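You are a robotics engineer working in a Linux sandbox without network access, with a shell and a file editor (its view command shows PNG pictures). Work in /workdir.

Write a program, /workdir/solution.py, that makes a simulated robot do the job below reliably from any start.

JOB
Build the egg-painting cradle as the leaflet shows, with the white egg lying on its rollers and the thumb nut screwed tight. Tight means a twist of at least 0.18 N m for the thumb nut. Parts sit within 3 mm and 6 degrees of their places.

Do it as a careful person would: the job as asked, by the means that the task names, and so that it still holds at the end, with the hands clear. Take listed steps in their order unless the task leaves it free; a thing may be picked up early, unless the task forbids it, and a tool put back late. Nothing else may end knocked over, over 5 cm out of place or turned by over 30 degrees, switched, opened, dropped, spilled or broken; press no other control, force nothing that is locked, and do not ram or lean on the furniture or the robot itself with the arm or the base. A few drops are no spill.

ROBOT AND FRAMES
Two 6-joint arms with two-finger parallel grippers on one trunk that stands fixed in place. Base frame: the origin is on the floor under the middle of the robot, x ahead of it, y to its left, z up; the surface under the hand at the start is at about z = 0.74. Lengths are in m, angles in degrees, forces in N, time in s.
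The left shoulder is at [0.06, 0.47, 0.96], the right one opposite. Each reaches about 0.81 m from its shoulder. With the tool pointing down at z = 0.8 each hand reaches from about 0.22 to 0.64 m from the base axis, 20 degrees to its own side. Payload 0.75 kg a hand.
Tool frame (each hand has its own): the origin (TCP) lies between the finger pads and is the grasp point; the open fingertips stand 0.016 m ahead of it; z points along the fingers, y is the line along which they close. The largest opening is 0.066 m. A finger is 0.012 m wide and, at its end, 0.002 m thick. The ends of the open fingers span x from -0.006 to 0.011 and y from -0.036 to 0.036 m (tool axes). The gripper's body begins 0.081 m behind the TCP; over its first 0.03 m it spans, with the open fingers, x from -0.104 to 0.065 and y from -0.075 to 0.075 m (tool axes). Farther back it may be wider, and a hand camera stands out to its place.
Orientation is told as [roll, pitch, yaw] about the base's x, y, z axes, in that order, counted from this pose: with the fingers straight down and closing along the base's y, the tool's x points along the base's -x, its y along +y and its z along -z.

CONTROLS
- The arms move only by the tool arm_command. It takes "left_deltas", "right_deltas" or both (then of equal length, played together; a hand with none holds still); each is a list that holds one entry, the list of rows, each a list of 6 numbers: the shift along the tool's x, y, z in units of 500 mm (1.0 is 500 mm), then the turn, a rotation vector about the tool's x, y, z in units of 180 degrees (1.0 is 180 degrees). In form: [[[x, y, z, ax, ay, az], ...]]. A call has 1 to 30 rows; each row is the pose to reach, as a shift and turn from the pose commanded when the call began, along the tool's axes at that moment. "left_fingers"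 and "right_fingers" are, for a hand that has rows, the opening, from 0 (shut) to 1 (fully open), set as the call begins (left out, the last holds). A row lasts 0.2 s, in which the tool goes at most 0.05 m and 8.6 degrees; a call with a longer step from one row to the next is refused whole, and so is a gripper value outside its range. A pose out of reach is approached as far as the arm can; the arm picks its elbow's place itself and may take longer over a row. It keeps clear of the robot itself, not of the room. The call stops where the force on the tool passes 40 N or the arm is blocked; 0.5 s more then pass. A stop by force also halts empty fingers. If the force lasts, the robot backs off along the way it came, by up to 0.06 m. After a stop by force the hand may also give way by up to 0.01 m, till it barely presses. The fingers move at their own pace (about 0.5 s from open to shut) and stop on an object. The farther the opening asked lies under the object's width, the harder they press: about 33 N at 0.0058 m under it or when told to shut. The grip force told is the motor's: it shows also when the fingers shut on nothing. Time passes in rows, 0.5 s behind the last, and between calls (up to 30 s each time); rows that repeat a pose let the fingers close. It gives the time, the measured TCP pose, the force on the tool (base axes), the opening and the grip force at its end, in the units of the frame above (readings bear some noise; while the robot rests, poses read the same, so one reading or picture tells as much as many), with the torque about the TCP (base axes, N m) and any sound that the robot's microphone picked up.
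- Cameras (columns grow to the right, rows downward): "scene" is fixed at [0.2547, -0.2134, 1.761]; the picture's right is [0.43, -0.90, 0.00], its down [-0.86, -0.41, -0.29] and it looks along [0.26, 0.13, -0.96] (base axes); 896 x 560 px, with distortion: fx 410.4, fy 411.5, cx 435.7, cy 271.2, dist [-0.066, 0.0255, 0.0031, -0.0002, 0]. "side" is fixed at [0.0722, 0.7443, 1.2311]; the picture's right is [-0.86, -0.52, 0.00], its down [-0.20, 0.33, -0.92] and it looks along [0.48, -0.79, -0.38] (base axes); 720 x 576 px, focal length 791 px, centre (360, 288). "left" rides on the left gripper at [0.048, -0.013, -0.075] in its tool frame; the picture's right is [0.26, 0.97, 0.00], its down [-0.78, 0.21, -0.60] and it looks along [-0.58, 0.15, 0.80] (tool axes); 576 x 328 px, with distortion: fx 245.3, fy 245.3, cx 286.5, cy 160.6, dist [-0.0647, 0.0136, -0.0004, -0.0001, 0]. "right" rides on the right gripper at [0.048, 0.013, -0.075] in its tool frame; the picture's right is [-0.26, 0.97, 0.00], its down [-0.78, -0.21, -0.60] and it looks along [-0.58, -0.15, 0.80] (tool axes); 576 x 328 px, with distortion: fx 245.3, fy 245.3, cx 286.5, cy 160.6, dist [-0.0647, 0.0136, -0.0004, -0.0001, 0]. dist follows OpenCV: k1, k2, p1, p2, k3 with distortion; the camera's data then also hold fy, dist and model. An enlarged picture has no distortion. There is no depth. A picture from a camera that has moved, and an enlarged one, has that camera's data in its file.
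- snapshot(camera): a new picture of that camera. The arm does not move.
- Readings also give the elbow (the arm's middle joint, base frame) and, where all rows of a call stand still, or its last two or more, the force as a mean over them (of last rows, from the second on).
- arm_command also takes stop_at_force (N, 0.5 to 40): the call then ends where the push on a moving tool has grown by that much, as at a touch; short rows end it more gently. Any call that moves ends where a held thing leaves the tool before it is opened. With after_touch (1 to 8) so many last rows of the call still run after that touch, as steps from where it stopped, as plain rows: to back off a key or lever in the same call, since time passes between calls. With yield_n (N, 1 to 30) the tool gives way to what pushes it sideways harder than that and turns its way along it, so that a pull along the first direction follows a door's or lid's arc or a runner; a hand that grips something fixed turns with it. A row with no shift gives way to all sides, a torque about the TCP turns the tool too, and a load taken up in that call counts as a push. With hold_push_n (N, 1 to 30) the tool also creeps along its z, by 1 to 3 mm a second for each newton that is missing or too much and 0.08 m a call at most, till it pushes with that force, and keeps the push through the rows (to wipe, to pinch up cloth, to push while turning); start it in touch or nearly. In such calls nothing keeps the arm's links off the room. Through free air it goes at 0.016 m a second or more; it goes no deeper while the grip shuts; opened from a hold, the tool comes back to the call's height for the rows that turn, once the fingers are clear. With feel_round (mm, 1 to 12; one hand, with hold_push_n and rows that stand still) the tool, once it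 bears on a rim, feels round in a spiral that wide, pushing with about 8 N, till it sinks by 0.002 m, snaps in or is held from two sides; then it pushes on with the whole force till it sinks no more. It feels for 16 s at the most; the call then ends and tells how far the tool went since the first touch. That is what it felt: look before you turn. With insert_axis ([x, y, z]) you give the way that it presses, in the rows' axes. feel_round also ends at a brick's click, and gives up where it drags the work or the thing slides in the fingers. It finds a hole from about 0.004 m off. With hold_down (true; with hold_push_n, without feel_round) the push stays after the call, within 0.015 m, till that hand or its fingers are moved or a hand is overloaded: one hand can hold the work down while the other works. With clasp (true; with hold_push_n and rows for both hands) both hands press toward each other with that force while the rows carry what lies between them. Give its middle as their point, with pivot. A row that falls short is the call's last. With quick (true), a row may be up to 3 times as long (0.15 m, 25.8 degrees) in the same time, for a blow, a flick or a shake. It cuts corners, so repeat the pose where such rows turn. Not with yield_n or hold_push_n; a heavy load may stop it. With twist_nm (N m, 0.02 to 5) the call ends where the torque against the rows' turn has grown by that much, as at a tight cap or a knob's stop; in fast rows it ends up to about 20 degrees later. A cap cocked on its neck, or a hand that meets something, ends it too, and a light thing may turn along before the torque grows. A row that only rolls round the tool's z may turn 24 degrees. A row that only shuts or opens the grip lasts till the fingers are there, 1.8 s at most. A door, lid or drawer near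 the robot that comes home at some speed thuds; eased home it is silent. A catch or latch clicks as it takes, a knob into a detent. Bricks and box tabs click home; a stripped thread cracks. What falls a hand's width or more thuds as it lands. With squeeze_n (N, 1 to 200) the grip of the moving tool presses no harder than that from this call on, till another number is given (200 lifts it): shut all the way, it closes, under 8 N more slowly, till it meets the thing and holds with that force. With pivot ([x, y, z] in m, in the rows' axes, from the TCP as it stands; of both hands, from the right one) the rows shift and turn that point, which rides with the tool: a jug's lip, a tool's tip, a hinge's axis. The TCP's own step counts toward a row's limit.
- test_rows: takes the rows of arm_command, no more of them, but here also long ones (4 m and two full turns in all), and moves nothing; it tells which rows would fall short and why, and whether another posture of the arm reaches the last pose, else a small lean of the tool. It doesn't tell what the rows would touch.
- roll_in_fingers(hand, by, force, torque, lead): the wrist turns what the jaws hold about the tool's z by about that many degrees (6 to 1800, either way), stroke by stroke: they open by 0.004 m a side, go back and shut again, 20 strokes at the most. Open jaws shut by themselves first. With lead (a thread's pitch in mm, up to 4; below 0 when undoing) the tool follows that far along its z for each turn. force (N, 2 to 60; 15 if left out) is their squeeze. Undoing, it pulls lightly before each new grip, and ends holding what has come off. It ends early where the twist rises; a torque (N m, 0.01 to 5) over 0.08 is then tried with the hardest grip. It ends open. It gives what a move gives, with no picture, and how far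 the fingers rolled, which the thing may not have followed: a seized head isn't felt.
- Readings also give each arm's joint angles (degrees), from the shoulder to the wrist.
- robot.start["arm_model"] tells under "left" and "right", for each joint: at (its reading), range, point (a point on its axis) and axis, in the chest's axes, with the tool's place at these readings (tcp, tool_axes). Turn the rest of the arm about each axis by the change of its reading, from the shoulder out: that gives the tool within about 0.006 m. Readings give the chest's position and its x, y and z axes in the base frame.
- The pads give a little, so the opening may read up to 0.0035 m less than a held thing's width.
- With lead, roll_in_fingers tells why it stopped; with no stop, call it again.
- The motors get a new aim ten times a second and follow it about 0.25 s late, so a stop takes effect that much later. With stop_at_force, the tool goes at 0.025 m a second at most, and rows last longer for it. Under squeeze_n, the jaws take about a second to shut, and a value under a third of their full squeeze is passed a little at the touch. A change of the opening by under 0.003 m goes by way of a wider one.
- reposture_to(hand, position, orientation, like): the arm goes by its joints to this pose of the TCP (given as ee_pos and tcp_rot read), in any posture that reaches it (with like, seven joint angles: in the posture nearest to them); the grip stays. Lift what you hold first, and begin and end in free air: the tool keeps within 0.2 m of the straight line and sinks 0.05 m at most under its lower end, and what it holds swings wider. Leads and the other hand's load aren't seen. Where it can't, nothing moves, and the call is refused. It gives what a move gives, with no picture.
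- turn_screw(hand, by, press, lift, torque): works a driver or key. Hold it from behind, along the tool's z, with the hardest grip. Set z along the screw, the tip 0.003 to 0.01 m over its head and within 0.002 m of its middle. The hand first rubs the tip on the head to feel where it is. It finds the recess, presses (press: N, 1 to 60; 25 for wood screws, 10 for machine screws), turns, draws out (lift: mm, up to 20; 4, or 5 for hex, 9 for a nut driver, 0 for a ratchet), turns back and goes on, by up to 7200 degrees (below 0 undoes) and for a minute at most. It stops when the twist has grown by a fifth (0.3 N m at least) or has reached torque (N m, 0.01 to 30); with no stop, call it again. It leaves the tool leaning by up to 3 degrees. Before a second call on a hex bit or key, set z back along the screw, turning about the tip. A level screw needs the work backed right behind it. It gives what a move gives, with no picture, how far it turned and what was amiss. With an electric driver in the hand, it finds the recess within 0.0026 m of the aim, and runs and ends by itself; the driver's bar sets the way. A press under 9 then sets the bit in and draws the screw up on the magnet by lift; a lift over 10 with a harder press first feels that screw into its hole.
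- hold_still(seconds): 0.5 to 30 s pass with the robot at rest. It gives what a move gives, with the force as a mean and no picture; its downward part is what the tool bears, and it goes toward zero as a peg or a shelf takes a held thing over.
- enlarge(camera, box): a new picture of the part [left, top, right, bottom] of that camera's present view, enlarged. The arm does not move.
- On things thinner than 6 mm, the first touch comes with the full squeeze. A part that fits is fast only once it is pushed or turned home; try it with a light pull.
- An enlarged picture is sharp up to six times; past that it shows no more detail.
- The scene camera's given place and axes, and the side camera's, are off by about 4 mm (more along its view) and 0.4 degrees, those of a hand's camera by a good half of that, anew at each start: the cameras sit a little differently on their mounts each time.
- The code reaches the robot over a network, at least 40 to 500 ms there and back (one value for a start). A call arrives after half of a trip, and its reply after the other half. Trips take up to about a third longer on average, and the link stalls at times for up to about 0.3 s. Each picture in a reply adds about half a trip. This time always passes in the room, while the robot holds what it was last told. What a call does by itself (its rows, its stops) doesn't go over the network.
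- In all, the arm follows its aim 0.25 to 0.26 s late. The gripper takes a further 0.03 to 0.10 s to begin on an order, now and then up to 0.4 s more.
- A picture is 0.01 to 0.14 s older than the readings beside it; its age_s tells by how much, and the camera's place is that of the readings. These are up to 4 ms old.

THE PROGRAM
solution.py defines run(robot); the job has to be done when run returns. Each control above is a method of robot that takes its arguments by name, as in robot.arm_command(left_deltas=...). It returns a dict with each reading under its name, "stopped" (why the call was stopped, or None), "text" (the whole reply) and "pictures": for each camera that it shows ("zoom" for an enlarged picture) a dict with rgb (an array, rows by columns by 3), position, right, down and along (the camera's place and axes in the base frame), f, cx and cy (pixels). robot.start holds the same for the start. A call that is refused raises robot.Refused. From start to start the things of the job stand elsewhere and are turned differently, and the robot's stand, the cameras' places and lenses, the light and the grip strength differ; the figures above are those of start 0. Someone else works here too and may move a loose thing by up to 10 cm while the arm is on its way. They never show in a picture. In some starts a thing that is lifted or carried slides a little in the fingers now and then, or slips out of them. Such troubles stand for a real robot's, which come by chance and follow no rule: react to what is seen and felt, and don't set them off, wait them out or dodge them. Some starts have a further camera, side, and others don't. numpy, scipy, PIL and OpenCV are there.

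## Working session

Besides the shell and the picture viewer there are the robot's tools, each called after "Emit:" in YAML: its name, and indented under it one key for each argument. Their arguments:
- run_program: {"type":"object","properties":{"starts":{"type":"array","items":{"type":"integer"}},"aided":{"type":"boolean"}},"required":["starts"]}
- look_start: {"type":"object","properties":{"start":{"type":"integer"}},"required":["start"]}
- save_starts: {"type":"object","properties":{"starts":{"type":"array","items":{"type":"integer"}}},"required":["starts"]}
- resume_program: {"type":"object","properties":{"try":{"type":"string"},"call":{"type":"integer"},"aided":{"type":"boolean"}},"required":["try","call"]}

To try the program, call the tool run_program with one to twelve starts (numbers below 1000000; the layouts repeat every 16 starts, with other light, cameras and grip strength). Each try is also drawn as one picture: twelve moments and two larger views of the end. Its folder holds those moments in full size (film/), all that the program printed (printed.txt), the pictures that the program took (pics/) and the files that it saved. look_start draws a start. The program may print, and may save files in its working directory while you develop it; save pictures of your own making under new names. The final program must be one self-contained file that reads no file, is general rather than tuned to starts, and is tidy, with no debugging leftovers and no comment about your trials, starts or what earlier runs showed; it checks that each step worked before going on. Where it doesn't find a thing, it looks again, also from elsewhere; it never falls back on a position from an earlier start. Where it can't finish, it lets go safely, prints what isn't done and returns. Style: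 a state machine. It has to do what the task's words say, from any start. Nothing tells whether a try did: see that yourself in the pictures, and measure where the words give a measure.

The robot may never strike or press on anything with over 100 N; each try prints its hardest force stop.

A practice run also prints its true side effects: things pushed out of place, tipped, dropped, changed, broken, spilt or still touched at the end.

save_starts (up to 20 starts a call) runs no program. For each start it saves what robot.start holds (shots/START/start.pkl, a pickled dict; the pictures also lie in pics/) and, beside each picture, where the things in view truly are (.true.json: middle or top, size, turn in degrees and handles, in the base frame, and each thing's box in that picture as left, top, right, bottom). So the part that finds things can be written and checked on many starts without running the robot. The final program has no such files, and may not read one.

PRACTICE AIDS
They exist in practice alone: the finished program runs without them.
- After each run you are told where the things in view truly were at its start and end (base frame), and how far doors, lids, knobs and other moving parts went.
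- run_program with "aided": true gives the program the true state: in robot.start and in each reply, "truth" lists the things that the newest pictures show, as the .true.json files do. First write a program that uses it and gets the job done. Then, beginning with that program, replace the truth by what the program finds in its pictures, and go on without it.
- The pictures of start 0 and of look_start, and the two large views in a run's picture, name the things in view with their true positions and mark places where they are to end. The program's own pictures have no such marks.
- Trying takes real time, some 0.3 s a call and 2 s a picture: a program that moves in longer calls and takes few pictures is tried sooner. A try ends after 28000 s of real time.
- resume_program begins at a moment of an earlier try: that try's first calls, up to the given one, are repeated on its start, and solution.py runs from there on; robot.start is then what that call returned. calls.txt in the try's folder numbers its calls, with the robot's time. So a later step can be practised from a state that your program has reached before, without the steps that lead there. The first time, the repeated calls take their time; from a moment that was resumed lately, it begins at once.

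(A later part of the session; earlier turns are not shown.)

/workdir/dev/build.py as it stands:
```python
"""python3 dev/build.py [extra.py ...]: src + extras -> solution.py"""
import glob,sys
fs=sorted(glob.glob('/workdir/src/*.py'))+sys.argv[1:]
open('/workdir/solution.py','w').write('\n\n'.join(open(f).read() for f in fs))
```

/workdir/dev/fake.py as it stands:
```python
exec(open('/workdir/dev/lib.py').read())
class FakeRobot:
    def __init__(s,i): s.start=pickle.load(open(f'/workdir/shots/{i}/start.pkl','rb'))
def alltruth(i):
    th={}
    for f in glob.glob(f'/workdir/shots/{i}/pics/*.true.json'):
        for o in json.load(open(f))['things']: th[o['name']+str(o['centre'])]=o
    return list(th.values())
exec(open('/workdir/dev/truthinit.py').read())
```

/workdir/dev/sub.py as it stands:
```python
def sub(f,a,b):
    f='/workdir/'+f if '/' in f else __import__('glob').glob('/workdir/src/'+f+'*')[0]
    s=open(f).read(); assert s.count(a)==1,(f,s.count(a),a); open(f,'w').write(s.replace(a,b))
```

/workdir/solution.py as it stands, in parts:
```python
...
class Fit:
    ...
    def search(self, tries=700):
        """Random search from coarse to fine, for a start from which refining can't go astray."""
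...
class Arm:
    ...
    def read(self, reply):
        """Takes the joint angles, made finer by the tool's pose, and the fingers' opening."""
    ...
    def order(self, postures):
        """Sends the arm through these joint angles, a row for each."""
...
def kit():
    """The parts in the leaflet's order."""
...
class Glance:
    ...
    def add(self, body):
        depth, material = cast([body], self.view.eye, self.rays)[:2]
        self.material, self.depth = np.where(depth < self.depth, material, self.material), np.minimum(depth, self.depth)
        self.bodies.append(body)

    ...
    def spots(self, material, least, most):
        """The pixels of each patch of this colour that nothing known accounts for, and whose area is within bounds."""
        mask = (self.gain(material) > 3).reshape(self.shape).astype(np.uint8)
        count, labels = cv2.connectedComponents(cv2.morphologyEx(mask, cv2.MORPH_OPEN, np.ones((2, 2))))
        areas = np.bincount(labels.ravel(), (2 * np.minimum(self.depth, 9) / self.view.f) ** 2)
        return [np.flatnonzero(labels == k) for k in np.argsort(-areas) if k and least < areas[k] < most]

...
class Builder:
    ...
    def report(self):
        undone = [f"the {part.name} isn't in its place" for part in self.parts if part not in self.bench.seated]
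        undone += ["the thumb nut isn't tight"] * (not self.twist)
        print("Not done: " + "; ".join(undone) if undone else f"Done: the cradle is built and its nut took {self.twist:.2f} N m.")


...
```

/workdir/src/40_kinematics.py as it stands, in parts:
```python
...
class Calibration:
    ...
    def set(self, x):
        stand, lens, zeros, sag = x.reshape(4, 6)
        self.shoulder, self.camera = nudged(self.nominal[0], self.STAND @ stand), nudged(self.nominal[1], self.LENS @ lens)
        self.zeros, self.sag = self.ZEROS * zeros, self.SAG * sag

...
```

View /workdir/runs/042_start188/film.png

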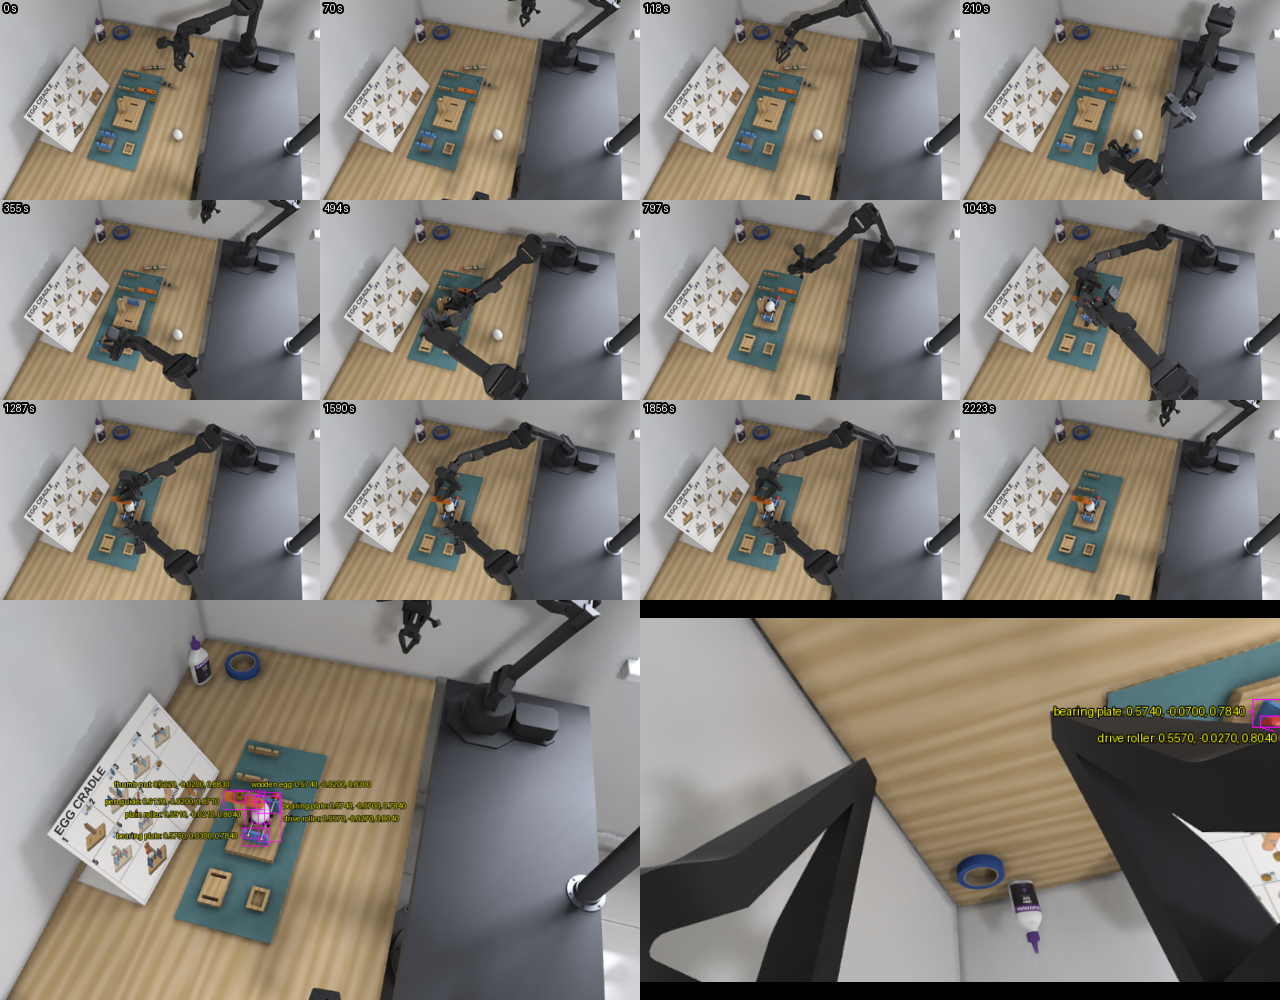

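```bash
cd /workdir; grep -h -B6 -A3 "TROUBLE the base" runs/042_start188/log.txt | cut -c1-200; echo; grep -h " final " runs/042_*/log.txt | cut -c1-260; grep -h "SOUND" runs/042_*/log.txt | head
```

```text
502 898 refit thumb nut 0.94/0/753.3 0.80/180/757.3
502 898 STATE think thumb nut cpu 189 wall 1236
502 898 plan 2.81 right [ 56.  51.  84. -68.  54. 125.] w 28 [ 0.77  0.   -0.64] [ 32.   0. 149.]
502 898 STATE approach thumb nut cpu 189 wall 1236
504 910 move right dq [ 0.04 -0.28  0.35  0.24 -0.03 -0.08] err [-1.34 -0.87  0.41] F [-1.5, -3.4, -0.4] w 42.0
508 911 look right hand [ 0.31  0.25  0.56  0.19  0.05 -0.11] board 0.96 base 0.23 [ 0.01  0.13 -0.05] thumb nut 0.83 [ 0.03  0.06  0.05 -0.27 -0.33 -0.  ]
508 911 TROUBLE the base isn't where it was
508 911 STATE recover thumb nut cpu 191 wall 1249
508 911 STATE survey thumb nut cpu 191 wall 1249
509 919 move right dq [ 0.07  0.38  0.19 -0.12 -0.23  0.2 ] err [ 0.65 -0.17 -2.62] F [0.2, 0.2, -1.0] w 42.0

1173 2088 final [-0.4   0.27  1.32] 0.5 [ 0.45 -0.03  0.99] 0.5 [ 0.32 -0.84  0.91] 0.6 [-0.29 -0.12  1.01] 0.3 [-0.   -0.77  1.01] 2.1 [ 0.02 -0.09  0.24] 0.8 [-0.    0.21 -5.5 ] 0.3
1002 1889 final [ 0.53 -0.06  0.89] 0.4 [-0.29  0.07  1.88] 0.4 [0.53 1.07 1.08] 1.0 [-0.05  0.76  1.04] 0.4 [0.16 0.52 0.54] 2.8 [-0.19 -0.03  0.14] 0.6 [-0.17 -0.31 -5.77] 0.1
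1086 1943 final [0.72 0.49 0.83] 4.1 [-0.44 -1.2   0.53] 1.7 [ 0.61 -0.33  0.75] 1.1 [ 0.14 -1.57  0.59] 1.0 [-0.12 -0.77  0.39] 2.0 [-0.14  0.05  0.22] 1.0 [-0.22 -0.2  -5.64] 0.2
1091 1919 final [-0.34  0.48  1.37] 0.9 [0.26 0.24 1.49] 0.9 [ 0.36 -1.28  0.92] 0.3 [-0.23 -0.99  0.92] 0.3 [ 0.09 -1.2   0.7 ] 1.5 [ 0.21 -0.4   0.39] 2.0 [ 0.15 -0.06 -5.5 ] 0.1
862 1666 final [-0.1  -0.11  1.38] 0.7 [ 0.16 -0.13  0.62] 0.9 [ 0.4  -0.06  0.56] 0.1 [-0.33  0.03  1.21] 0.3 [ 0.05 -0.24  0.5 ] 1.5 [ 0.08  0.32 -0.11] 1.8 [ 0.06  0.49 -6.02] 0.6
884 1734 final [0.61 0.04 0.89] 0.3 [0.   0.17 1.08] 0.2 [0.7  0.35 0.9 ] 0.3 [ 0.05 -0.26  1.02] 0.4 [0.3  0.12 0.84] 1.3 [ 0.54  0.2  -0.25] 0.3 [ 0.54  0.22 -6.17] 0.5
976 1967 final [-0.15  0.31  1.45] 0.2 [0.05 0.55 1.35] 0.3 [0.1  1.19 1.25] 0.2 [-0.64  0.52  1.26] 0.3 [-0.3   0.53  1.34] 2.0 [0.63 0.53 0.09] 0.3 [ 0.37  0.36 -5.89] 0.5
1189 2206 final [-0.16  0.36  0.69] 1.0 [0.02 0.49 0.82] 1.2 [-0.05 -0.6   0.43] 0.1 [-0.18  0.05  0.41] 0.2 [-0.35  0.24  0.57] 1.3 [0.45 0.25 0.05] 0.3 [ 0.4   0.13 -5.77] 0.3
```

```bash
cd /workdir && awk '$1>=508 && $1<=545' runs/042_start188/log.txt | grep -v " move \| off " | cut -c1-170; OPENBLAS_NUM_THREADS=1 python3 dev/ov.py 042_188 508; for f in runs/04[12]_*/log.txt; do awk '/ STATE /{st=$4} / look /{for(i=1;i<=NF;i++) if($i=="base" && $(i+1)<0.36 && $(i+1)>0.12) print st}' $f; done | sort | uniq -c; grep -l "TROUBLE the base" runs/*/log.txt
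```

```text
508 911 look right hand [ 0.31  0.25  0.56  0.19  0.05 -0.11] board 0.96 base 0.23 [ 0.01  0.13 -0.05] thumb nut 0.83 [ 0.03  0.06  0.05 -0.27 -0.33 -0.  ]
508 911 TROUBLE the base isn't where it was
508 911 STATE recover thumb nut cpu 191 wall 1249
508 911 STATE survey thumb nut cpu 191 wall 1249
512 919 found [592.9  -8.8 740. ] ('thumb nut', [490.0, -120.0, 749.0])
512 919 STATE choose thumb nut cpu 197 wall 1262
512 919 STATE locate thumb nut cpu 197 wall 1262
521 933 look right hand [-0.05  0.58  0.02 -0.1  -0.23  0.06] board 0.98 base 0.39 [-0.27  0.32  0.15] thumb nut 0.94 [  -0.93    2.56    3.87    0.23    2.25 -106.81]
521 933 refit thumb nut 0.94/0/753.0 0.82/180/757.0
521 933 STATE think thumb nut cpu 204 wall 1283
521 933 plan 2.91 right [  23.   51.   85.   65.   53. -120.] w 28 [ 0.77  0.   -0.64] [ 32.  -0. 149.]
521 933 STATE approach thumb nut cpu 205 wall 1284
526 944 look right hand [-0.18 -2.04 -1.01  0.31 -0.14 -0.03] board 0.96 base 0.63 [-0.02  0.02 -0.05] thumb nut 0.74 [-0.53 -1.17 -1.82  0.95 -0.01  0.  ]
526 944 STATE grip thumb nut cpu 206 wall 1293
531 954 shut 26.6 25.5 err [-1.35  0.07  1.  ]
532 957 STOPPED stopped in row 7 (right hand): the held thing left the tool; the commanded pose is now the measured one
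532 957 TROUBLE the right arm stopped: stopped in row 7 (right hand): the held thing left the tool; the commanded pose is now the measured one
532 957 STATE recover thumb nut cpu 207 wall 1300
535 962 STATE survey thumb nut cpu 207 wall 1303
539 968 found [593.   -8.7 740. ] ('thumb nut', [489.0, -121.0, 750.0])
539 968 STATE choose thumb nut cpu 212 wall 1314
539 968 STATE locate thumb nut cpu 212 wall 1314
     17 approach
      9 carry
      1 enter
     13 locate
      1 lower
      2 release
     56 steady
runs/041_start164/log.txt
runs/042_start188/log.txt
```

View /tmp/m.png

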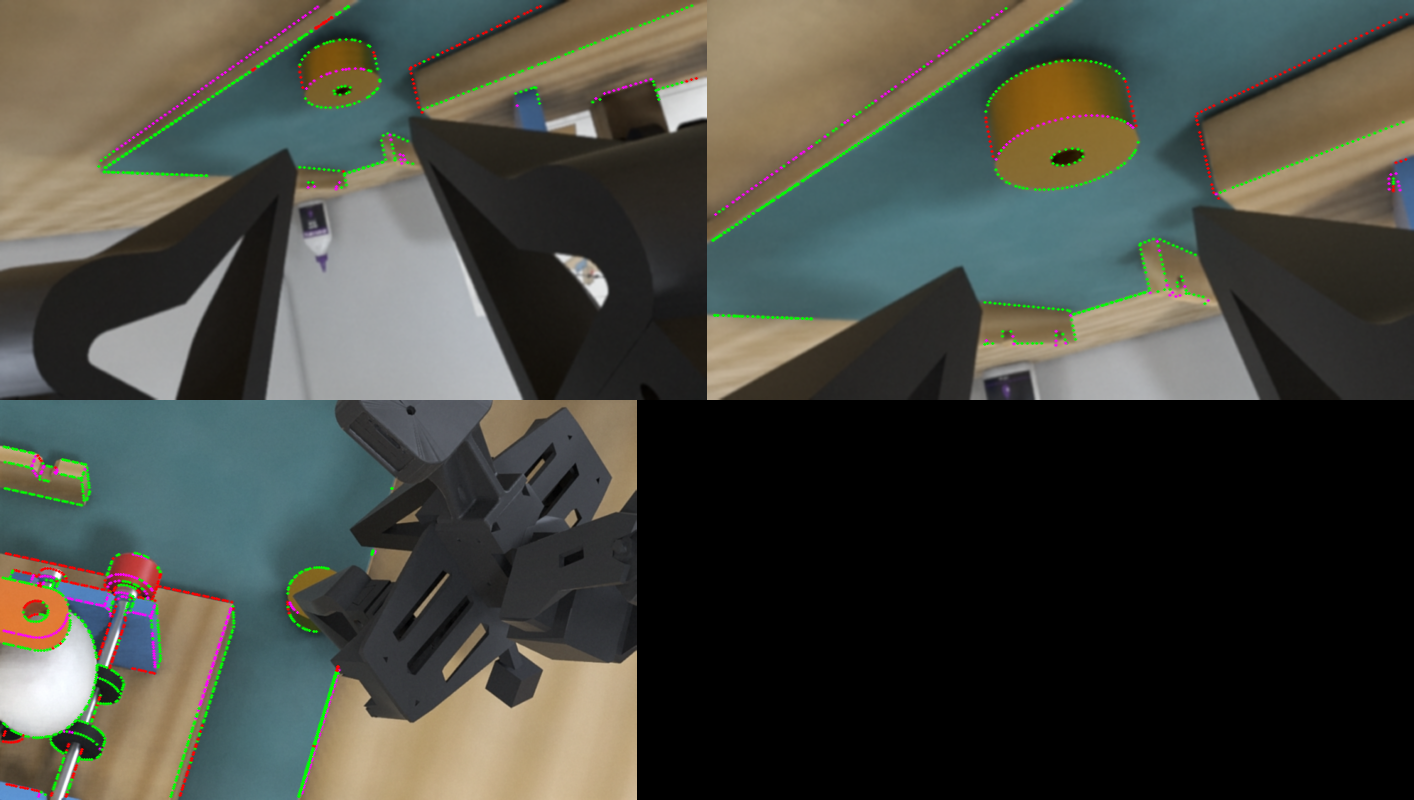

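```bash
cd /workdir && python3 dev/build.py && python3 - <<'E'
import ast,re,collections
s=open('solution.py').read(); t=ast.parse(s)
words=collections.Counter(re.findall(r'[A-Za-z_][A-Za-z_0-9]*', re.sub(r'""".*?"""','',s,flags=re.S)))
names=set()
for n in ast.walk(t):
    if isinstance(n,(ast.FunctionDef,ast.ClassDef)): names.add(n.name)
    if isinstance(n,ast.Name) and isinstance(n.ctx,ast.Store): names.add(n.id)
    if isinstance(n,ast.Attribute) and isinstance(n.ctx,ast.Store): names.add(n.attr)
    if isinstance(n,ast.arg): names.add(n.arg)
    if isinstance(n,ast.alias): names.add(n.asname or n.name)
print('used once:',[n for n in names if words[n]<2])
for f in ast.walk(t):
    if isinstance(f,ast.FunctionDef):
        loads={n.id for n in ast.walk(f) if isinstance(n,ast.Name) and isinstance(n.ctx,ast.Load)}
        st={n.id for n in ast.walk(f) if isinstance(n,ast.Name) and isinstance(n.ctx,ast.Store)}|{a.arg for a in f.args.args}
        u=[x for x in st-loads if x not in('_','self')]
        if u: print(f.name,u)
print(len(s.splitlines()), max(map(len,s.splitlines())))
print([l for l in s.splitlines() if re.search(r'open\(|pickle|truth|print\(|time\.',l)])
E
cat src/00_head.py src/40_kinematics.py; sed -n 1,70p src/20_shapes.py
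```

```text
used once: []
spots ['count']
1883 134
['                print(f"{self.part.name}: {trouble}")', '        """Runs the nut down, a stroke at a time."""', '        print("Not done: " + "; ".join(undone) if undone else f"Done: the cradle is built and its nut took {self.twist:.2f} N m.")']
"""Builds the egg-painting cradle."""

import collections
import copy
import itertools

import cv2
import numpy as np
from scipy.sparse.csgraph import connected_components
from scipy.spatial import ConvexHull
from scipy.spatial.transform import Rotation

COLOURS = {
    "wood": (186, 155, 113), "teal": (80, 113, 117), "blue": (76, 114, 160), "orange": (218, 120, 57),
    "red": (182, 60, 55), "steel": (142, 141, 141), "black": (40, 40, 41), "white": (212, 209, 206),
    "brass": (143, 107, 35), "slot": (61, 45, 27), "bore": (42, 22, 1), "paper": (205, 203, 203),
    "unsure": (40, 40, 41),
}
MATERIALS = list(COLOURS)
# ---------------------------------------------------------------- an arm's kinematics (degrees)

JOINT_AXES = np.array([Z, Y, Y, Z, Y, Z])
ELBOW_SET, UPPER_ARM, FOREARM, HAND = 0.05955, 0.3, 0.3, 0.1997
LINKS = shift([0, ELBOW_SET, 0, 0, 0, 0], 0, [0, UPPER_ARM, FOREARM, 0, 0, HAND])


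def chain(q):
    """The frames at the links' ends, counted from the shoulder. The last is the tool's."""
    frames = [np.eye(4)]
    for axis, angle, link in zip(JOINT_AXES, np.moveaxis(q, -1, 0), LINKS):
        frames.append(frames[-1] @ turn(axis, angle) @ link)
    return np.stack(frames[1:], -3)


def forward(q):
    return chain(q)[..., -1, :, :]


def jacobian(q):
    """For each joint, the tool's step for one radian."""
    frames = chain(q)
    axes = np.einsum("...jab,jb->...ja", frames[..., :3, :3], JOINT_AXES)
    arms = frames[..., -1:, :3, 3] - (frames @ inverse(LINKS))[..., :3, 3]
    return np.concatenate([np.cross(axes, arms), axes], -1)


def levers(q):
    """The lever that a weight at the tool has on each joint."""
    return -jacobian(q)[..., 2]


def backward(T):
    """The joints for a tool pose, elbow up. Out of reach, the arm is stretched."""
    wrist = T[..., :3, 3] - HAND * T[..., :3, 2]
    upper, lean = np.hypot(ELBOW_SET, UPPER_ARM), np.arctan2(ELBOW_SET, UPPER_ARM)
    bend = np.arccos(np.clip(((wrist ** 2).sum(-1) - upper ** 2 - FOREARM ** 2) / (2 * upper * FOREARM), -1, 1))
    x, y, z = np.moveaxis(wrist, -1, 0)
    rise = np.arctan2(FOREARM * np.sin(bend), upper + FOREARM * np.cos(bend))
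    waist, shoulder, elbow = np.degrees([np.arctan2(y, x), np.arctan2(np.hypot(x, y), z) - rise - lean, bend + lean])
    M = turn(Y, -shoulder - elbow) @ turn(Z, -waist) @ T
    hand = np.degrees([np.arctan2(M[..., 1, 2], M[..., 0, 2]), np.arccos(np.clip(M[..., 2, 2], -1, 1)),
                       np.arctan2(M[..., 2, 1], -M[..., 2, 0])])
    return np.stack([waist, shoulder, elbow, *hand], -1)


class Calibration:
    """Where an arm's tool and camera truly are at given joint readings, learnt from that camera's views."""

    STAND, LENS, MISFIT = spread(7, 0.5), spread(2, 0.25), spread(0.4, 0.08)
    ZEROS, SAG = np.array([0.7, 0.5, 0.5, 3.0, 2.0, 3.0]), np.array([0, 0.4, 0.5, 0.6, 0.6, 0])

    def __init__(self, shoulder, camera):
        self.nominal = shoulder, camera
        self.sightings = []
        self.x, self.covariance = np.zeros(24), np.eye(24)
        self.set(self.x)

    def set(self, x):
        stand, lens, zeros, sag = x.reshape(4, 6)
        self.shoulder, self.camera = nudged(self.nominal[0], self.STAND @ stand), nudged(self.nominal[1], self.LENS @ lens)
        self.zeros, self.sag = self.ZEROS * zeros, self.SAG * sag

    def tool(self, q):
        return self.shoulder @ forward(q + self.zeros + self.sag * levers(q))

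    def joints(self, T):
        q = backward(inverse(self.shoulder) @ T) - self.zeros
        return q - self.sag * levers(q)

    def reaching(self, q, hold, point):
        """The posture, with the wrist as in q, that brings a point of the tool to one of the room."""
        for _ in range(5):
            T, J = self.tool(q), jacobian(q)[:3]
            J = J[:, :3] + np.cross(J[:, 3:], T[:3, :3] @ hold)
            q = q + np.pad(np.degrees(np.linalg.solve(J @ J.T + 3e-4 * np.eye(3), J @ (point - apply(T, hold)))), (0, 3))
        return q

    def slopes(self, q):
        """The camera's pose, and how it changes with each unknown figure."""
        poses = []
        for change in np.eye(25, 24) * 0.01:
            self.set(self.x + change)
            poses.append(self.tool(q) @ self.camera)
        return poses[-1], np.stack([difference(T, poses[-1]) for T in poses[:-1]], -1) / 0.01

    def doubt(self, q):
        """The spread of the camera's pose."""
        shoulder, (_, J) = self.shoulder, self.slopes(q)
        self.shoulder = shoulder
        return np.linalg.cholesky(J @ self.covariance @ J.T + 4 * self.MISFIT ** 2)

    def learn(self, q, seen, covariance):
        self.sightings.append((q, seen, inverse(np.linalg.cholesky(covariance + self.MISFIT ** 2))))
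        qs, poses, scales = map(np.array, zip(*self.sightings))
        crowd = np.exp(-(np.linalg.norm(qs - qs[:, None], axis=2) / 15) ** 2).sum(1)
        for k in range(3):
            T, J = self.slopes(qs)
            J, miss = scales @ J, np.einsum("nab,nb->na", scales, difference(poses, T))
            weight = 1 / crowd / (1 + (k > 0) * (miss ** 2).sum(1) / 30)
            self.covariance = inverse(np.einsum("n,nai,naj->ij", weight, J, J) + np.eye(24))
            self.x = self.x + self.covariance @ (np.einsum("n,nai,na->i", weight, J, miss) - self.x)
        self.set(self.x)
        self.anchor(q, seen)

    def anchor(self, q, seen):
        """Takes up what the model misses at this posture."""
        self.shoulder = seen @ inverse(self.tool(q) @ self.camera) @ self.shoulder
# ---------------------------------------------------------------- the kit's shapes (mm)
# Board and base: origin on the table, x from the slots toward the post, z up.
# Loose parts: origin in their middle, x along their length.

BOARD_TOP, BASE_TOP, POST_TOP, STUD_TOP = 6, 26, 126, 144
SLOT_X, SLOT_Y, POST_X, NOTCH_X = -15, 50, 32, 17
PLATE_SHOULDER, PLATE_TOP, NOTCH_FLOOR = -17, 29, 17
GUIDE_HOLE_X, FINGERTIP, FENCE = 10, 17, 600
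NUT_HOME, THREAD, PITCH = POST_TOP + 17, 5.9, 1.0


def rod(radius, start, end, material):
    return Solid(prism(circle(radius), start, end, axis=0), material)


def board_shape():
    rails = [Solid(box((15, 103), (y - 4, y + 4), (BOARD_TOP, 28)), "wood",
                   [Solid(prism([(x - 3, 20), (x + 3, 20), (x + 6, 28), (x - 6, 28)], y - 4, y + 4, axis=1), "wood")
                    for x in (33, 85)]) for y in (-140, -240)]
    return [Solid(box((-120, 120), (-280, 280), (0, BOARD_TOP - 0.005)), "wood"),
            Solid(box((-120, 120), (-280, 280), (BOARD_TOP - 0.005, BOARD_TOP)), "teal"),
            Solid(box((22, 78), (141, 229), (BOARD_TOP, 19.5)), "wood"),
            Solid(box((-82, -38), (157, 213), (BOARD_TOP, 15.5)), "wood",
                  [Solid(box((-74, -46), (165, 205), (7, 15.5)), "wood")])] + rails


def leaflet_shape():
    """Its origin is the middle of its foot."""
    return [Solid(prism([(0, 0), (135, 265), (137, 264), (2, 0)], -210, 210, axis=1), "paper")]


def base_shape():
    slots = [Solid(box((SLOT_X - 20.35, SLOT_X + 20.35), (y - 4.33, y + 4.33), (12, BASE_TOP)), "slot")
             for y in (-SLOT_Y, SLOT_Y)]
    tenon = np.vstack([box((-6, 6), (-6, 6), (POST_TOP, 134.5)), box((-5, 5), (-5, 5), (135.5,))]) + POST_X * X
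    stud = np.vstack([prism(circle(3, sides=16), 135.5, 143), prism(circle(2, sides=16), 143, STUD_TOP)]) + POST_X * X
    return [Solid(box((-70, 55), (-90, 90), (BOARD_TOP, BASE_TOP)), "wood", slots),
            Solid(box((POST_X - 15, POST_X + 15), (-11, 11), (BASE_TOP, POST_TOP)), "wood"),
            Solid(tenon, "wood"), Solid(stud, "steel")]


def plate_shape():
    outlines = [[(-32, PLATE_SHOULDER), (32, PLATE_SHOULDER), (32, NOTCH_FLOOR), (-32, NOTCH_FLOOR)],
                [(s * x, z) for s in (-1, 1) for x, z in ((13.7, NOTCH_FLOOR), (13.7, 26.6), (11.3, PLATE_TOP))]]
    outlines += [[(s * x, z) for x, z in ((20.3, NOTCH_FLOOR), (32, NOTCH_FLOOR), (32, PLATE_TOP),
                                          (22.7, PLATE_TOP), (20.3, 26.6))] for s in (-1, 1)]
    return ([Solid(prism(outline, -4, 4, axis=1), "blue") for outline in outlines]
            + [Solid(box((-20, 20), (-4, 4), (-29, PLATE_SHOULDER)), "wood")])


def roller_shape(knob):
    solids = [rod(3, -57, 57, "steel")]
    for s in (-1, 1):
        solids += [rod(11, 11 * s, 17 * s, "black"), rod(6, 57 * s, 61 * s, "steel")]
    if knob:
        solids.append(Solid(np.vstack([prism(circle(11), 63, 74, axis=0), prism(circle(9), 61, 76, axis=0)]), "red"))
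    return solids


def egg_shape():
    angles = np.linspace(0.08, np.pi - 0.08, 18)
    return [Solid(np.vstack([np.insert(circle(np.sin(a) * (22 - 1.7 * np.cos(a))), 0, 29 * np.cos(a), axis=1)
                             for a in angles]), "white")]


def guide_shape():
    outline = np.vstack([circle(r, x, s * (12 - r)) for r, x in ((11, -39), (5, 45)) for s in (-1, 1)])
    square = box((-6.3, 6.3), (-6.3, 6.3), (-5, 5)) + GUIDE_HOLE_X * X
    return [Solid(prism(outline, -5, 5), "orange", [Solid(square, "slot"), Solid(prism(circle(5, -37), -5, 5), "slot")])]
```

```bash
cd /workdir && python3 - <<'E'
exec(open('/workdir/dev/sub.py').read())
sub('00', '"""Builds the egg-painting cradle."""', '''"""Builds the egg-painting cradle: plates, rollers, egg, pen guide and thumb nut, in the leaflet's order.

Things are found by colour and measured by fitting models of their shapes to the edges in the pictures. The same fits
tell where the hands truly are. Builder, at the end of the file, is the state machine. Its usual course is

    survey, calibrate,
    for each part: choose, locate, think, approach, grip, carry, enter, lower, release,
    steady, screw, tighten, inspect, leave, report.

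A step that fails its check leads to recover, and from there to another go or, after too many, to a safe end.
"""''')
sub('58', 'count, labels = cv2.connectedComponents(', '_, labels = cv2.connectedComponents(')
E
python3 dev/build.py && python3 -c "
import importlib.util as u
s=u.spec_from_file_location('s','solution.py'); m=u.module_from_spec(s); s.loader.exec_module(m); print([p.name for p in m.kit()])" && cp solution.py dev/final_v1.py && md5sum solution.py
```

```text
['right plate', 'left plate', 'plain roller', 'drive roller', 'egg', 'pen guide', 'thumb nut']
c608ac065e8c692f18bf3201473e5a27  solution.py
```

Emit:
run_program:
  starts: [4001,51203,7124,90006,333335,12008,640009,2026,777003,5004,888000,31330]

```text
start 4001: the program ran to its end; ended at 1998 s after 1098 calls; force stops 0; side effects: none; picture: runs/043_start4001/film.png
truly, at the start (base frame, m): bearing plate middle [0.59, 0.245, 0.777], turned -90.0 degrees; bearing plate middle [0.59, 0.185, 0.777], turned -90.0 degrees; plain roller middle [0.539, -0.289, 0.751], turned 8.0 degrees; drive roller middle [0.395, -0.244, 0.751], turned -40.0 degrees; wooden egg middle [0.594, 0.356, 0.762], turned -59.0 degrees; pen guide middle [0.485, -0.13, 0.751], turned -90.0 degrees; thumb nut middle [0.358, 0.039, 0.747], turned -27.0 degrees; cradle base middle [0.533, 0.03, 0.815], turned -90.0 degrees; project board middle [0.54, 0.03, 0.754], turned -90.0 degrees; egg cradle leaflet middle [0.788, 0.103, 0.873], turned -86.0 degrees
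truly, at the end (base frame, m): bearing plate middle [0.529, 0.079, 0.784], turned -94.0 degrees; bearing plate middle [0.522, -0.021, 0.784], turned -94.0 degrees; plain roller middle [0.543, 0.027, 0.804], turned 86.0 degrees; drive roller middle [0.508, 0.022, 0.804], turned -94.0 degrees; wooden egg middle [0.526, 0.028, 0.83], turned -93.0 degrees; pen guide middle [0.562, 0.027, 0.871], turned -92.0 degrees; thumb nut middle [0.572, 0.026, 0.883], turned 2.0 degrees; egg-shaped soap middle [0.47, 0.69, 0.749], turned -170.0 degrees
Done: the cradle is built and its nut took 0.48 N m.

start 51203: the program ran to its end; ended at 1588 s after 852 calls; force stops 0; side effects: none; picture: runs/043_start51203/film.png
truly, at the start (base frame, m): bearing plate middle [0.54, 0.245, 0.777], turned -90.0 degrees; bearing plate middle [0.54, 0.185, 0.777], turned -90.0 degrees; plain roller middle [0.575, -0.16, 0.763], turned -90.0 degrees; drive roller middle [0.467, -0.233, 0.757], turned 145.0 degrees; wooden egg middle [0.454, 0.27, 0.768], turned 32.0 degrees; pen guide middle [0.435, -0.13, 0.751], turned -90.0 degrees; thumb nut middle [0.266, -0.231, 0.747], turned 168.0 degrees; cradle base middle [0.482, 0.03, 0.815], turned -90.0 degrees; project board middle [0.49, 0.03, 0.754], turned -90.0 degrees
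truly, at the end (base frame, m): bearing plate middle [0.473, 0.078, 0.784], turned -89.0 degrees; bearing plate middle [0.474, -0.022, 0.784], turned -89.0 degrees; plain roller middle [0.491, 0.029, 0.804], turned -89.0 degrees; drive roller middle [0.456, 0.021, 0.804], turned -89.0 degrees; wooden egg middle [0.474, 0.028, 0.83], turned -89.0 degrees; pen guide middle [0.51, 0.028, 0.871], turned -87.0 degrees; thumb nut middle [0.52, 0.028, 0.883], turned 59.0 degrees; egg-shaped soap middle [0.42, 0.69, 0.749], turned -170.0 degrees
Done: the cradle is built and its nut took 0.36 N m.

start 7124: the program ran to its end; ended at 1812 s after 917 calls; force stops 0; side effects: none; picture: runs/043_start7124/film.png
truly, at the start (base frame, m): bearing plate middle [0.59, 0.245, 0.777], turned -90.0 degrees; bearing plate middle [0.59, 0.185, 0.777], turned -90.0 degrees; plain roller middle [0.625, -0.16, 0.763], turned -90.0 degrees; drive roller middle [0.527, -0.244, 0.757], turned 98.0 degrees; wooden egg middle [0.42, 0.337, 0.762], turned -44.0 degrees; pen guide middle [0.485, -0.13, 0.751], turned -90.0 degrees; thumb nut middle [0.425, -0.294, 0.747], turned 1.0 degrees; cradle base middle [0.533, 0.03, 0.815], turned -90.0 degrees; project board middle [0.54, 0.03, 0.754], turned -90.0 degrees
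truly, at the end (base frame, m): bearing plate middle [0.526, 0.077, 0.784], turned -92.0 degrees; bearing plate middle [0.522, -0.023, 0.784], turned -93.0 degrees; plain roller middle [0.541, 0.027, 0.804], turned -93.0 degrees; drive roller middle [0.506, 0.021, 0.804], turned -93.0 degrees; wooden egg middle [0.524, 0.027, 0.83], turned -93.0 degrees; pen guide middle [0.561, 0.026, 0.871], turned -93.0 degrees; thumb nut middle [0.571, 0.025, 0.883], turned 136.0 degrees; egg-shaped soap middle [0.47, 0.69, 0.749], turned -170.0 degrees
thumb nut: it isn't where it was
Done: the cradle is built and its nut took 0.33 N m.

start 90006: the program ran to its end; ended at 1752 s after 885 calls; force stops 0; side effects: none; picture: runs/043_start90006/film.png
truly, at the start (base frame, m): bearing plate middle [0.54, 0.145, 0.777], turned -90.0 degrees; bearing plate middle [0.54, 0.085, 0.777], turned -90.0 degrees; plain roller middle [0.575, -0.26, 0.763], turned -90.0 degrees; drive roller middle [0.523, -0.268, 0.763], turned -90.0 degrees; wooden egg middle [0.373, 0.042, 0.768], turned 85.0 degrees; pen guide middle [0.435, -0.23, 0.751], turned -90.0 degrees; thumb nut middle [0.402, -0.364, 0.747], turned 32.0 degrees; cradle base middle [0.482, -0.07, 0.815], turned -90.0 degrees; project board middle [0.49, -0.07, 0.754], turned -90.0 degrees; egg cradle leaflet middle [0.752, -0.029, 0.873], turned -87.0 degrees
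truly, at the end (base frame, m): bearing plate middle [0.475, -0.021, 0.784], turned -92.0 degrees; bearing plate middle [0.471, -0.121, 0.784], turned -92.0 degrees; plain roller middle [0.49, -0.072, 0.804], turned 88.0 degrees; drive roller middle [0.456, -0.078, 0.804], turned -92.0 degrees; wooden egg middle [0.473, -0.07, 0.83], turned -91.0 degrees; pen guide middle [0.51, -0.072, 0.871], turned -92.0 degrees; thumb nut middle [0.52, -0.073, 0.883], turned -22.0 degrees; egg-shaped soap middle [0.42, 0.59, 0.749], turned -170.0 degrees
pen guide: it isn't where it was
Done: the cradle is built and its nut took 0.41 N m.

start 333335: the program ran to its end; ended at 2296 s after 1124 calls; force stops 0; side effects: none; picture: runs/043_start333335/film.png
truly, at the start (base frame, m): bearing plate middle [0.59, 0.245, 0.777], turned -90.0 degrees; bearing plate middle [0.59, 0.185, 0.777], turned -90.0 degrees; plain roller middle [0.679, -0.118, 0.751], turned 93.0 degrees; drive roller middle [0.379, -0.021, 0.753], turned -7.0 degrees; wooden egg middle [0.492, 0.27, 0.768], turned 82.0 degrees; pen guide middle [0.485, -0.13, 0.751], turned -90.0 degrees; thumb nut middle [0.424, -0.256, 0.75], turned -14.0 degrees; cradle base middle [0.532, 0.03, 0.815], turned -90.0 degrees; project board middle [0.54, 0.03, 0.754], turned -90.0 degrees
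truly, at the end (base frame, m): bearing plate middle [0.524, 0.079, 0.784], turned -92.0 degrees; bearing plate middle [0.52, -0.021, 0.784], turned -92.0 degrees; plain roller middle [0.539, 0.029, 0.804], turned 88.0 degrees; drive roller middle [0.504, 0.022, 0.804], turned -92.0 degrees; wooden egg middle [0.522, 0.029, 0.83], turned -93.0 degrees; pen guide middle [0.559, 0.028, 0.871], turned -90.0 degrees; thumb nut middle [0.569, 0.028, 0.883], turned 82.0 degrees; egg-shaped soap middle [0.47, 0.69, 0.749], turned -170.0 degrees
Done: the cradle is built and its nut took 0.35 N m.

start 12008: the program ran to its end; ended at 1810 s after 1000 calls; force stops 0; side effects: none; picture: runs/043_start12008/film.png
truly, at the start (base frame, m): bearing plate middle [0.54, 0.195, 0.777], turned -90.0 degrees; bearing plate middle [0.54, 0.135, 0.777], turned -90.0 degrees; plain roller middle [0.575, -0.21, 0.763], turned -90.0 degrees; drive roller middle [0.523, -0.218, 0.763], turned -90.0 degrees; wooden egg middle [0.605, 0.252, 0.768], turned 163.0 degrees; pen guide middle [0.435, -0.18, 0.751], turned -90.0 degrees; thumb nut middle [0.625, -0.344, 0.747], turned -176.0 degrees; cradle base middle [0.483, -0.02, 0.815], turned -90.0 degrees; project board middle [0.49, -0.02, 0.754], turned -90.0 degrees; egg cradle leaflet middle [0.73, -0.099, 0.873], turned -92.0 degrees
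truly, at the end (base frame, m): bearing plate middle [0.473, 0.025, 0.784], turned -92.0 degrees; bearing plate middle [0.47, -0.075, 0.784], turned -91.0 degrees; plain roller middle [0.489, -0.025, 0.804], turned -91.0 degrees; drive roller middle [0.454, -0.033, 0.804], turned -91.0 degrees; wooden egg middle [0.472, -0.026, 0.83], turned -93.0 degrees; pen guide middle [0.508, -0.026, 0.871], turned -92.0 degrees; thumb nut middle [0.519, -0.026, 0.883], turned 161.0 degrees; egg-shaped soap middle [0.42, 0.64, 0.749], turned -170.0 degrees
Done: the cradle is built and its nut took 0.37 N m.

start 640009: the program ran to its end; ended at 1717 s after 926 calls; force stops 0; side effects: none; picture: runs/043_start640009/film.png
truly, at the start (base frame, m): bearing plate middle [0.54, 0.245, 0.777], turned -90.0 degrees; bearing plate middle [0.54, 0.185, 0.777], turned -90.0 degrees; plain roller middle [0.575, -0.16, 0.763], turned -90.0 degrees; drive roller middle [0.506, -0.292, 0.753], turned 76.0 degrees; wooden egg middle [0.34, 0.003, 0.762], turned -96.0 degrees; pen guide middle [0.435, -0.13, 0.751], turned -90.0 degrees; thumb nut middle [0.373, 0.077, 0.753], turned 19.0 degrees; cradle base middle [0.482, 0.03, 0.815], turned -90.0 degrees; project board middle [0.49, 0.03, 0.754], turned -90.0 degrees
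truly, at the end (base frame, m): bearing plate middle [0.475, 0.08, 0.784], turned -92.0 degrees; bearing plate middle [0.473, -0.02, 0.784], turned -92.0 degrees; plain roller middle [0.491, 0.029, 0.804], turned 88.0 degrees; drive roller middle [0.456, 0.022, 0.804], turned -92.0 degrees; wooden egg middle [0.474, 0.029, 0.83], turned -92.0 degrees; pen guide middle [0.511, 0.029, 0.871], turned -90.0 degrees; thumb nut middle [0.521, 0.029, 0.883], turned -64.0 degrees; egg-shaped soap middle [0.42, 0.69, 0.749], turned -170.0 degrees
plain roller: the right arm stopped: stopped in row 12 (right hand): the held thing left the tool; the commanded pose is now the measured one
Done: the cradle is built and its nut took 0.33 N m.

start 2026: the program ran to its end; ended at 1664 s after 914 calls; force stops 0; side effects: none; picture: runs/043_start2026/film.png
truly, at the start (base frame, m): bearing plate middle [0.54, 0.245, 0.777], turned -90.0 degrees; bearing plate middle [0.54, 0.185, 0.777], turned -90.0 degrees; plain roller middle [0.575, -0.16, 0.763], turned -90.0 degrees; drive roller middle [0.469, -0.274, 0.753], turned 147.0 degrees; wooden egg middle [0.298, 0.094, 0.762], turned -8.0 degrees; pen guide middle [0.435, -0.13, 0.751], turned -90.0 degrees; thumb nut middle [0.316, -0.045, 0.747], turned 102.0 degrees; cradle base middle [0.482, 0.03, 0.815], turned -90.0 degrees; project board middle [0.49, 0.03, 0.754], turned -90.0 degrees
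truly, at the end (base frame, m): bearing plate middle [0.473, 0.077, 0.784], turned -92.0 degrees; bearing plate middle [0.47, -0.022, 0.784], turned -92.0 degrees; plain roller middle [0.489, 0.027, 0.804], turned -92.0 degrees; drive roller middle [0.454, 0.02, 0.804], turned -92.0 degrees; wooden egg middle [0.471, 0.026, 0.83], turned -94.0 degrees; pen guide middle [0.508, 0.026, 0.871], turned -90.0 degrees; thumb nut middle [0.518, 0.026, 0.883], turned 127.0 degrees; egg-shaped soap middle [0.42, 0.69, 0.749], turned -170.0 degrees
Done: the cradle is built and its nut took 0.43 N m.

start 777003: the program ran to its end; ended at 1988 s after 1012 calls; force stops 0; side effects: none; picture: runs/043_start777003/film.png
truly, at the start (base frame, m): bearing plate middle [0.59, 0.145, 0.777], turned -90.0 degrees; bearing plate middle [0.59, 0.085, 0.777], turned -90.0 degrees; plain roller middle [0.391, -0.129, 0.751], turned 120.0 degrees; drive roller middle [0.63, -0.442, 0.751], turned 27.0 degrees; wooden egg middle [0.526, 0.278, 0.762], turned 53.0 degrees; pen guide middle [0.485, -0.23, 0.751], turned -90.0 degrees; thumb nut middle [0.45, -0.288, 0.753], turned 47.0 degrees; cradle base middle [0.533, -0.07, 0.815], turned -90.0 degrees; egg-shaped soap middle [0.47, 0.59, 0.749], turned -170.0 degrees; project board middle [0.54, -0.07, 0.754], turned -90.0 degrees
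truly, at the end (base frame, m): bearing plate middle [0.515, -0.026, 0.784], turned -90.0 degrees; bearing plate middle [0.515, -0.126, 0.784], turned -90.0 degrees; plain roller middle [0.532, -0.075, 0.804], turned 90.0 degrees; drive roller middle [0.498, -0.083, 0.804], turned -90.0 degrees; wooden egg middle [0.515, -0.075, 0.83], turned -91.0 degrees; pen guide middle [0.552, -0.076, 0.871], turned -90.0 degrees; thumb nut middle [0.562, -0.076, 0.883], turned 127.0 degrees; egg-shaped soap middle [0.47, 0.59, 0.749], turned -170.0 degrees
Done: the cradle is built and its nut took 0.44 N m.

start 5004: the program ran to its end; ended at 2194 s after 1124 calls; force stops 0; side effects: none; picture: runs/043_start5004/film.png
truly, at the start (base frame, m): bearing plate middle [0.64, 0.195, 0.777], turned -90.0 degrees; bearing plate middle [0.64, 0.135, 0.777], turned -90.0 degrees; plain roller middle [0.438, -0.253, 0.751], turned 169.0 degrees; drive roller middle [0.54, -0.35, 0.751], turned 20.0 degrees; wooden egg middle [0.318, 0.038, 0.762], turned -46.0 degrees; pen guide middle [0.535, -0.18, 0.751], turned -90.0 degrees; thumb nut middle [0.486, -0.128, 0.753], turned 135.0 degrees; egg-shaped soap middle [0.52, 0.64, 0.749], turned -170.0 degrees
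truly, at the end (base frame, m): bearing plate middle [0.576, 0.032, 0.784], turned -89.0 degrees; bearing plate middle [0.578, -0.068, 0.784], turned 91.0 degrees; plain roller middle [0.594, -0.017, 0.804], turned 91.0 degrees; drive roller middle [0.56, -0.025, 0.804], turned -89.0 degrees; wooden egg middle [0.577, -0.017, 0.83], turned -88.0 degrees; pen guide middle [0.614, -0.017, 0.871], turned -89.0 degrees; thumb nut middle [0.624, -0.017, 0.883], turned -170.0 degrees; egg-shaped soap middle [0.52, 0.64, 0.749], turned -170.0 degrees
Done: the cradle is built and its nut took 0.58 N m.

start 888000: the program ran to its end; ended at 2274 s after 1066 calls; force stops 0; side effects: none; picture: runs/043_start888000/film.png
truly, at the start (base frame, m): bearing plate middle [0.59, 0.245, 0.777], turned -90.0 degrees; bearing plate middle [0.59, 0.185, 0.777], turned -90.0 degrees; plain roller middle [0.625, -0.16, 0.763], turned -90.0 degrees; drive roller middle [0.578, -0.286, 0.751], turned -171.0 degrees; wooden egg middle [0.508, 0.274, 0.768], turned -43.0 degrees; pen guide middle [0.485, -0.13, 0.751], turned -90.0 degrees; thumb nut middle [0.361, -0.219, 0.747], turned -100.0 degrees; cradle base middle [0.533, 0.03, 0.815], turned -90.0 degrees; project board middle [0.54, 0.03, 0.754], turned -90.0 degrees
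truly, at the end (base frame, m): bearing plate middle [0.535, 0.072, 0.784], turned -96.0 degrees; bearing plate middle [0.525, -0.027, 0.784], turned -96.0 degrees; plain roller middle [0.547, 0.022, 0.804], turned -96.0 degrees; drive roller middle [0.512, 0.018, 0.804], turned -96.0 degrees; wooden egg middle [0.53, 0.024, 0.83], turned -96.0 degrees; pen guide middle [0.566, 0.019, 0.871], turned -94.0 degrees; thumb nut middle [0.576, 0.018, 0.883], turned 165.0 degrees; egg-shaped soap middle [0.47, 0.69, 0.749], turned -170.0 degrees
Done: the cradle is built and its nut took 0.43 N m.

start 31330: the program ran to its end; ended at 1826 s after 843 calls; force stops 0; side effects: none; picture: runs/043_start31330/film.png
truly, at the start (base frame, m): bearing plate middle [0.54, 0.245, 0.777], turned -90.0 degrees; bearing plate middle [0.54, 0.185, 0.777], turned -90.0 degrees; plain roller middle [0.467, -0.272, 0.751], turned -169.0 degrees; drive roller middle [0.523, -0.168, 0.763], turned -90.0 degrees; wooden egg middle [0.498, 0.307, 0.768], turned -178.0 degrees; pen guide middle [0.435, -0.13, 0.751], turned -90.0 degrees; thumb nut middle [0.376, -0.184, 0.753], turned -122.0 degrees; cradle base middle [0.482, 0.03, 0.815], turned -90.0 degrees; project board middle [0.49, 0.03, 0.754], turned -90.0 degrees; egg cradle leaflet middle [0.742, -0.043, 0.873], turned -95.0 degrees
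truly, at the end (base frame, m): bearing plate middle [0.47, 0.078, 0.784], turned -90.0 degrees; bearing plate middle [0.47, -0.021, 0.784], turned -90.0 degrees; plain roller middle [0.487, 0.029, 0.804], turned -90.0 degrees; drive roller middle [0.452, 0.021, 0.804], turned -90.0 degrees; wooden egg middle [0.47, 0.028, 0.83], turned -89.0 degrees; pen guide middle [0.507, 0.028, 0.871], turned -88.0 degrees; thumb nut middle [0.517, 0.028, 0.883], turned -154.0 degrees; egg-shaped soap middle [0.42, 0.69, 0.749], turned -170.0 degrees
Done: the cradle is built and its nut took 0.39 N m.
```

```bash
cd /workdir; cat > /tmp/meas.py <<'E'
import numpy as np
D={ # left plate, right plate, plain, drive, egg, guide, nut: x,y,z,yaw (true, from the run's report)
4001:[(529,79,784,-94),(522,-21,784,-94),(543,27,804,86),(508,22,804,-94),(526,28,830,-93),(562,27,871,-92),(572,26,883,0)],
51203:[(473,78,784,-89),(474,-22,784,-89),(491,29,804,-89),(456,21,804,-89),(474,28,830,-89),(510,28,871,-87),(520,28,883,0)],
7124:[(526,77,784,-92),(522,-23,784,-93),(541,27,804,-93),(506,21,804,-93),(524,27,830,-93),(561,26,871,-93),(571,25,883,0)],
90006:[(475,-21,784,-92),(471,-121,784,-92),(490,-72,804,88),(456,-78,804,-92),(473,-70,830,-91),(510,-72,871,-92),(520,-73,883,0)],
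333335:[(524,79,784,-92),(520,-21,784,-92),(539,29,804,88),(504,22,804,-92),(522,29,830,-93),(559,28,871,-90),(569,28,883,0)],
12008:[(473,25,784,-92),(470,-75,784,-91),(489,-25,804,-91),(454,-33,804,-91),(472,-26,830,-93),(508,-26,871,-92),(519,-26,883,0)],
640009:[(475,80,784,-92),(473,-20,784,-92),(491,29,804,88),(456,22,804,-92),(474,29,830,-92),(511,29,871,-90),(521,29,883,0)],
2026:[(473,77,784,-92),(470,-22,784,-92),(489,27,804,-92),(454,20,804,-92),(471,26,830,-94),(508,26,871,-90),(518,26,883,0)],
777003:[(515,-26,784,-90),(515,-126,784,-90),(532,-75,804,90),(498,-83,804,-90),(515,-75,830,-91),(552,-76,871,-90),(562,-76,883,0)],
5004:[(576,32,784,-89),(578,-68,784,91),(594,-17,804,91),(560,-25,804,-89),(577,-17,830,-88),(614,-17,871,-89),(624,-17,883,0)],
888000:[(535,72,784,-96),(525,-27,784,-96),(547,22,804,-96),(512,18,804,-96),(530,24,830,-96),(566,19,871,-94),(576,18,883,0)],
31330:[(470,78,784,-90),(470,-21,784,-90),(487,29,804,-90),(452,21,804,-90),(470,28,830,-89),(507,28,871,-88),(517,28,883,0)]}
S=np.array([(-15,50,784),(-15,-50,784),(2,0,804),(-32,-7.5,804),(-15,0,830),(22,0,871),(32,0,883)],float)
for k,v in D.items():
    v=np.array(v,float); i=[0,1,6]
    a,b=S[i,:2]-S[i,:2].mean(0), v[i,:2]-v[i,:2].mean(0)
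    th=np.arctan2((a[:,0]*b[:,1]-a[:,1]*b[:,0]).sum(),(a*b).sum()); R=np.array([[np.cos(th),-np.sin(th)],[np.sin(th),np.cos(th)]])
    P=np.c_[(S[:,:2]-S[i,:2].mean(0))@R.T+v[i,:2].mean(0),S[:,2]]
    e=np.linalg.norm(P-v[:,:3],axis=1); y=np.abs((v[:6,3]+90-np.degrees(th)+90)%180-90)
    print(k,'worst %.1f mm, %.1f deg; base turned %.0f'%(e.max(),y.max(),np.degrees(th)))
E
python3 /tmp/meas.py; ls runs/043_start7124; ls runs/043_start7124/pics | wc -l; ls runs/043_start7124/pics | tail -12; head -5 runs/043_start7124/calls.txt; cat runs/043_start7124/printed.txt
```

```text
4001 worst 1.2 mm, 1.9 deg; base turned -4
51203 worst 1.2 mm, 2.6 deg; base turned 0
7124 worst 1.1 mm, 0.7 deg; base turned -2
90006 worst 1.0 mm, 1.3 deg; base turned -2
333335 worst 0.8 mm, 2.0 deg; base turned -2
12008 worst 1.2 mm, 1.4 deg; base turned -2
640009 worst 1.2 mm, 1.2 deg; base turned -1
2026 worst 1.5 mm, 2.2 deg; base turned -2
777003 worst 1.0 mm, 1.0 deg; base turned 0
5004 worst 1.0 mm, 0.8 deg; base turned 1
888000 worst 1.5 mm, 1.7 deg; base turned -6
31330 worst 1.0 mm, 2.1 deg; base turned -0
calls.txt
film
film.png
pics
printed.txt
solution.py
524
964_zoom.json
964_zoom.png
970_zoom.json
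970_zoom.png
971_zoom.json
971_zoom.png
972_zoom.json
972_zoom.png
973_zoom.json
973_zoom.png
974_zoom.json
974_zoom.png
1 4.5 s arm_command
2 8.7 s arm_command
3 8.9 s enlarge
4 9.1 s enlarge
5 9.4 s enlarge
thumb nut: it isn't where it was
Done: the cradle is built and its nut took 0.33 N m.
```

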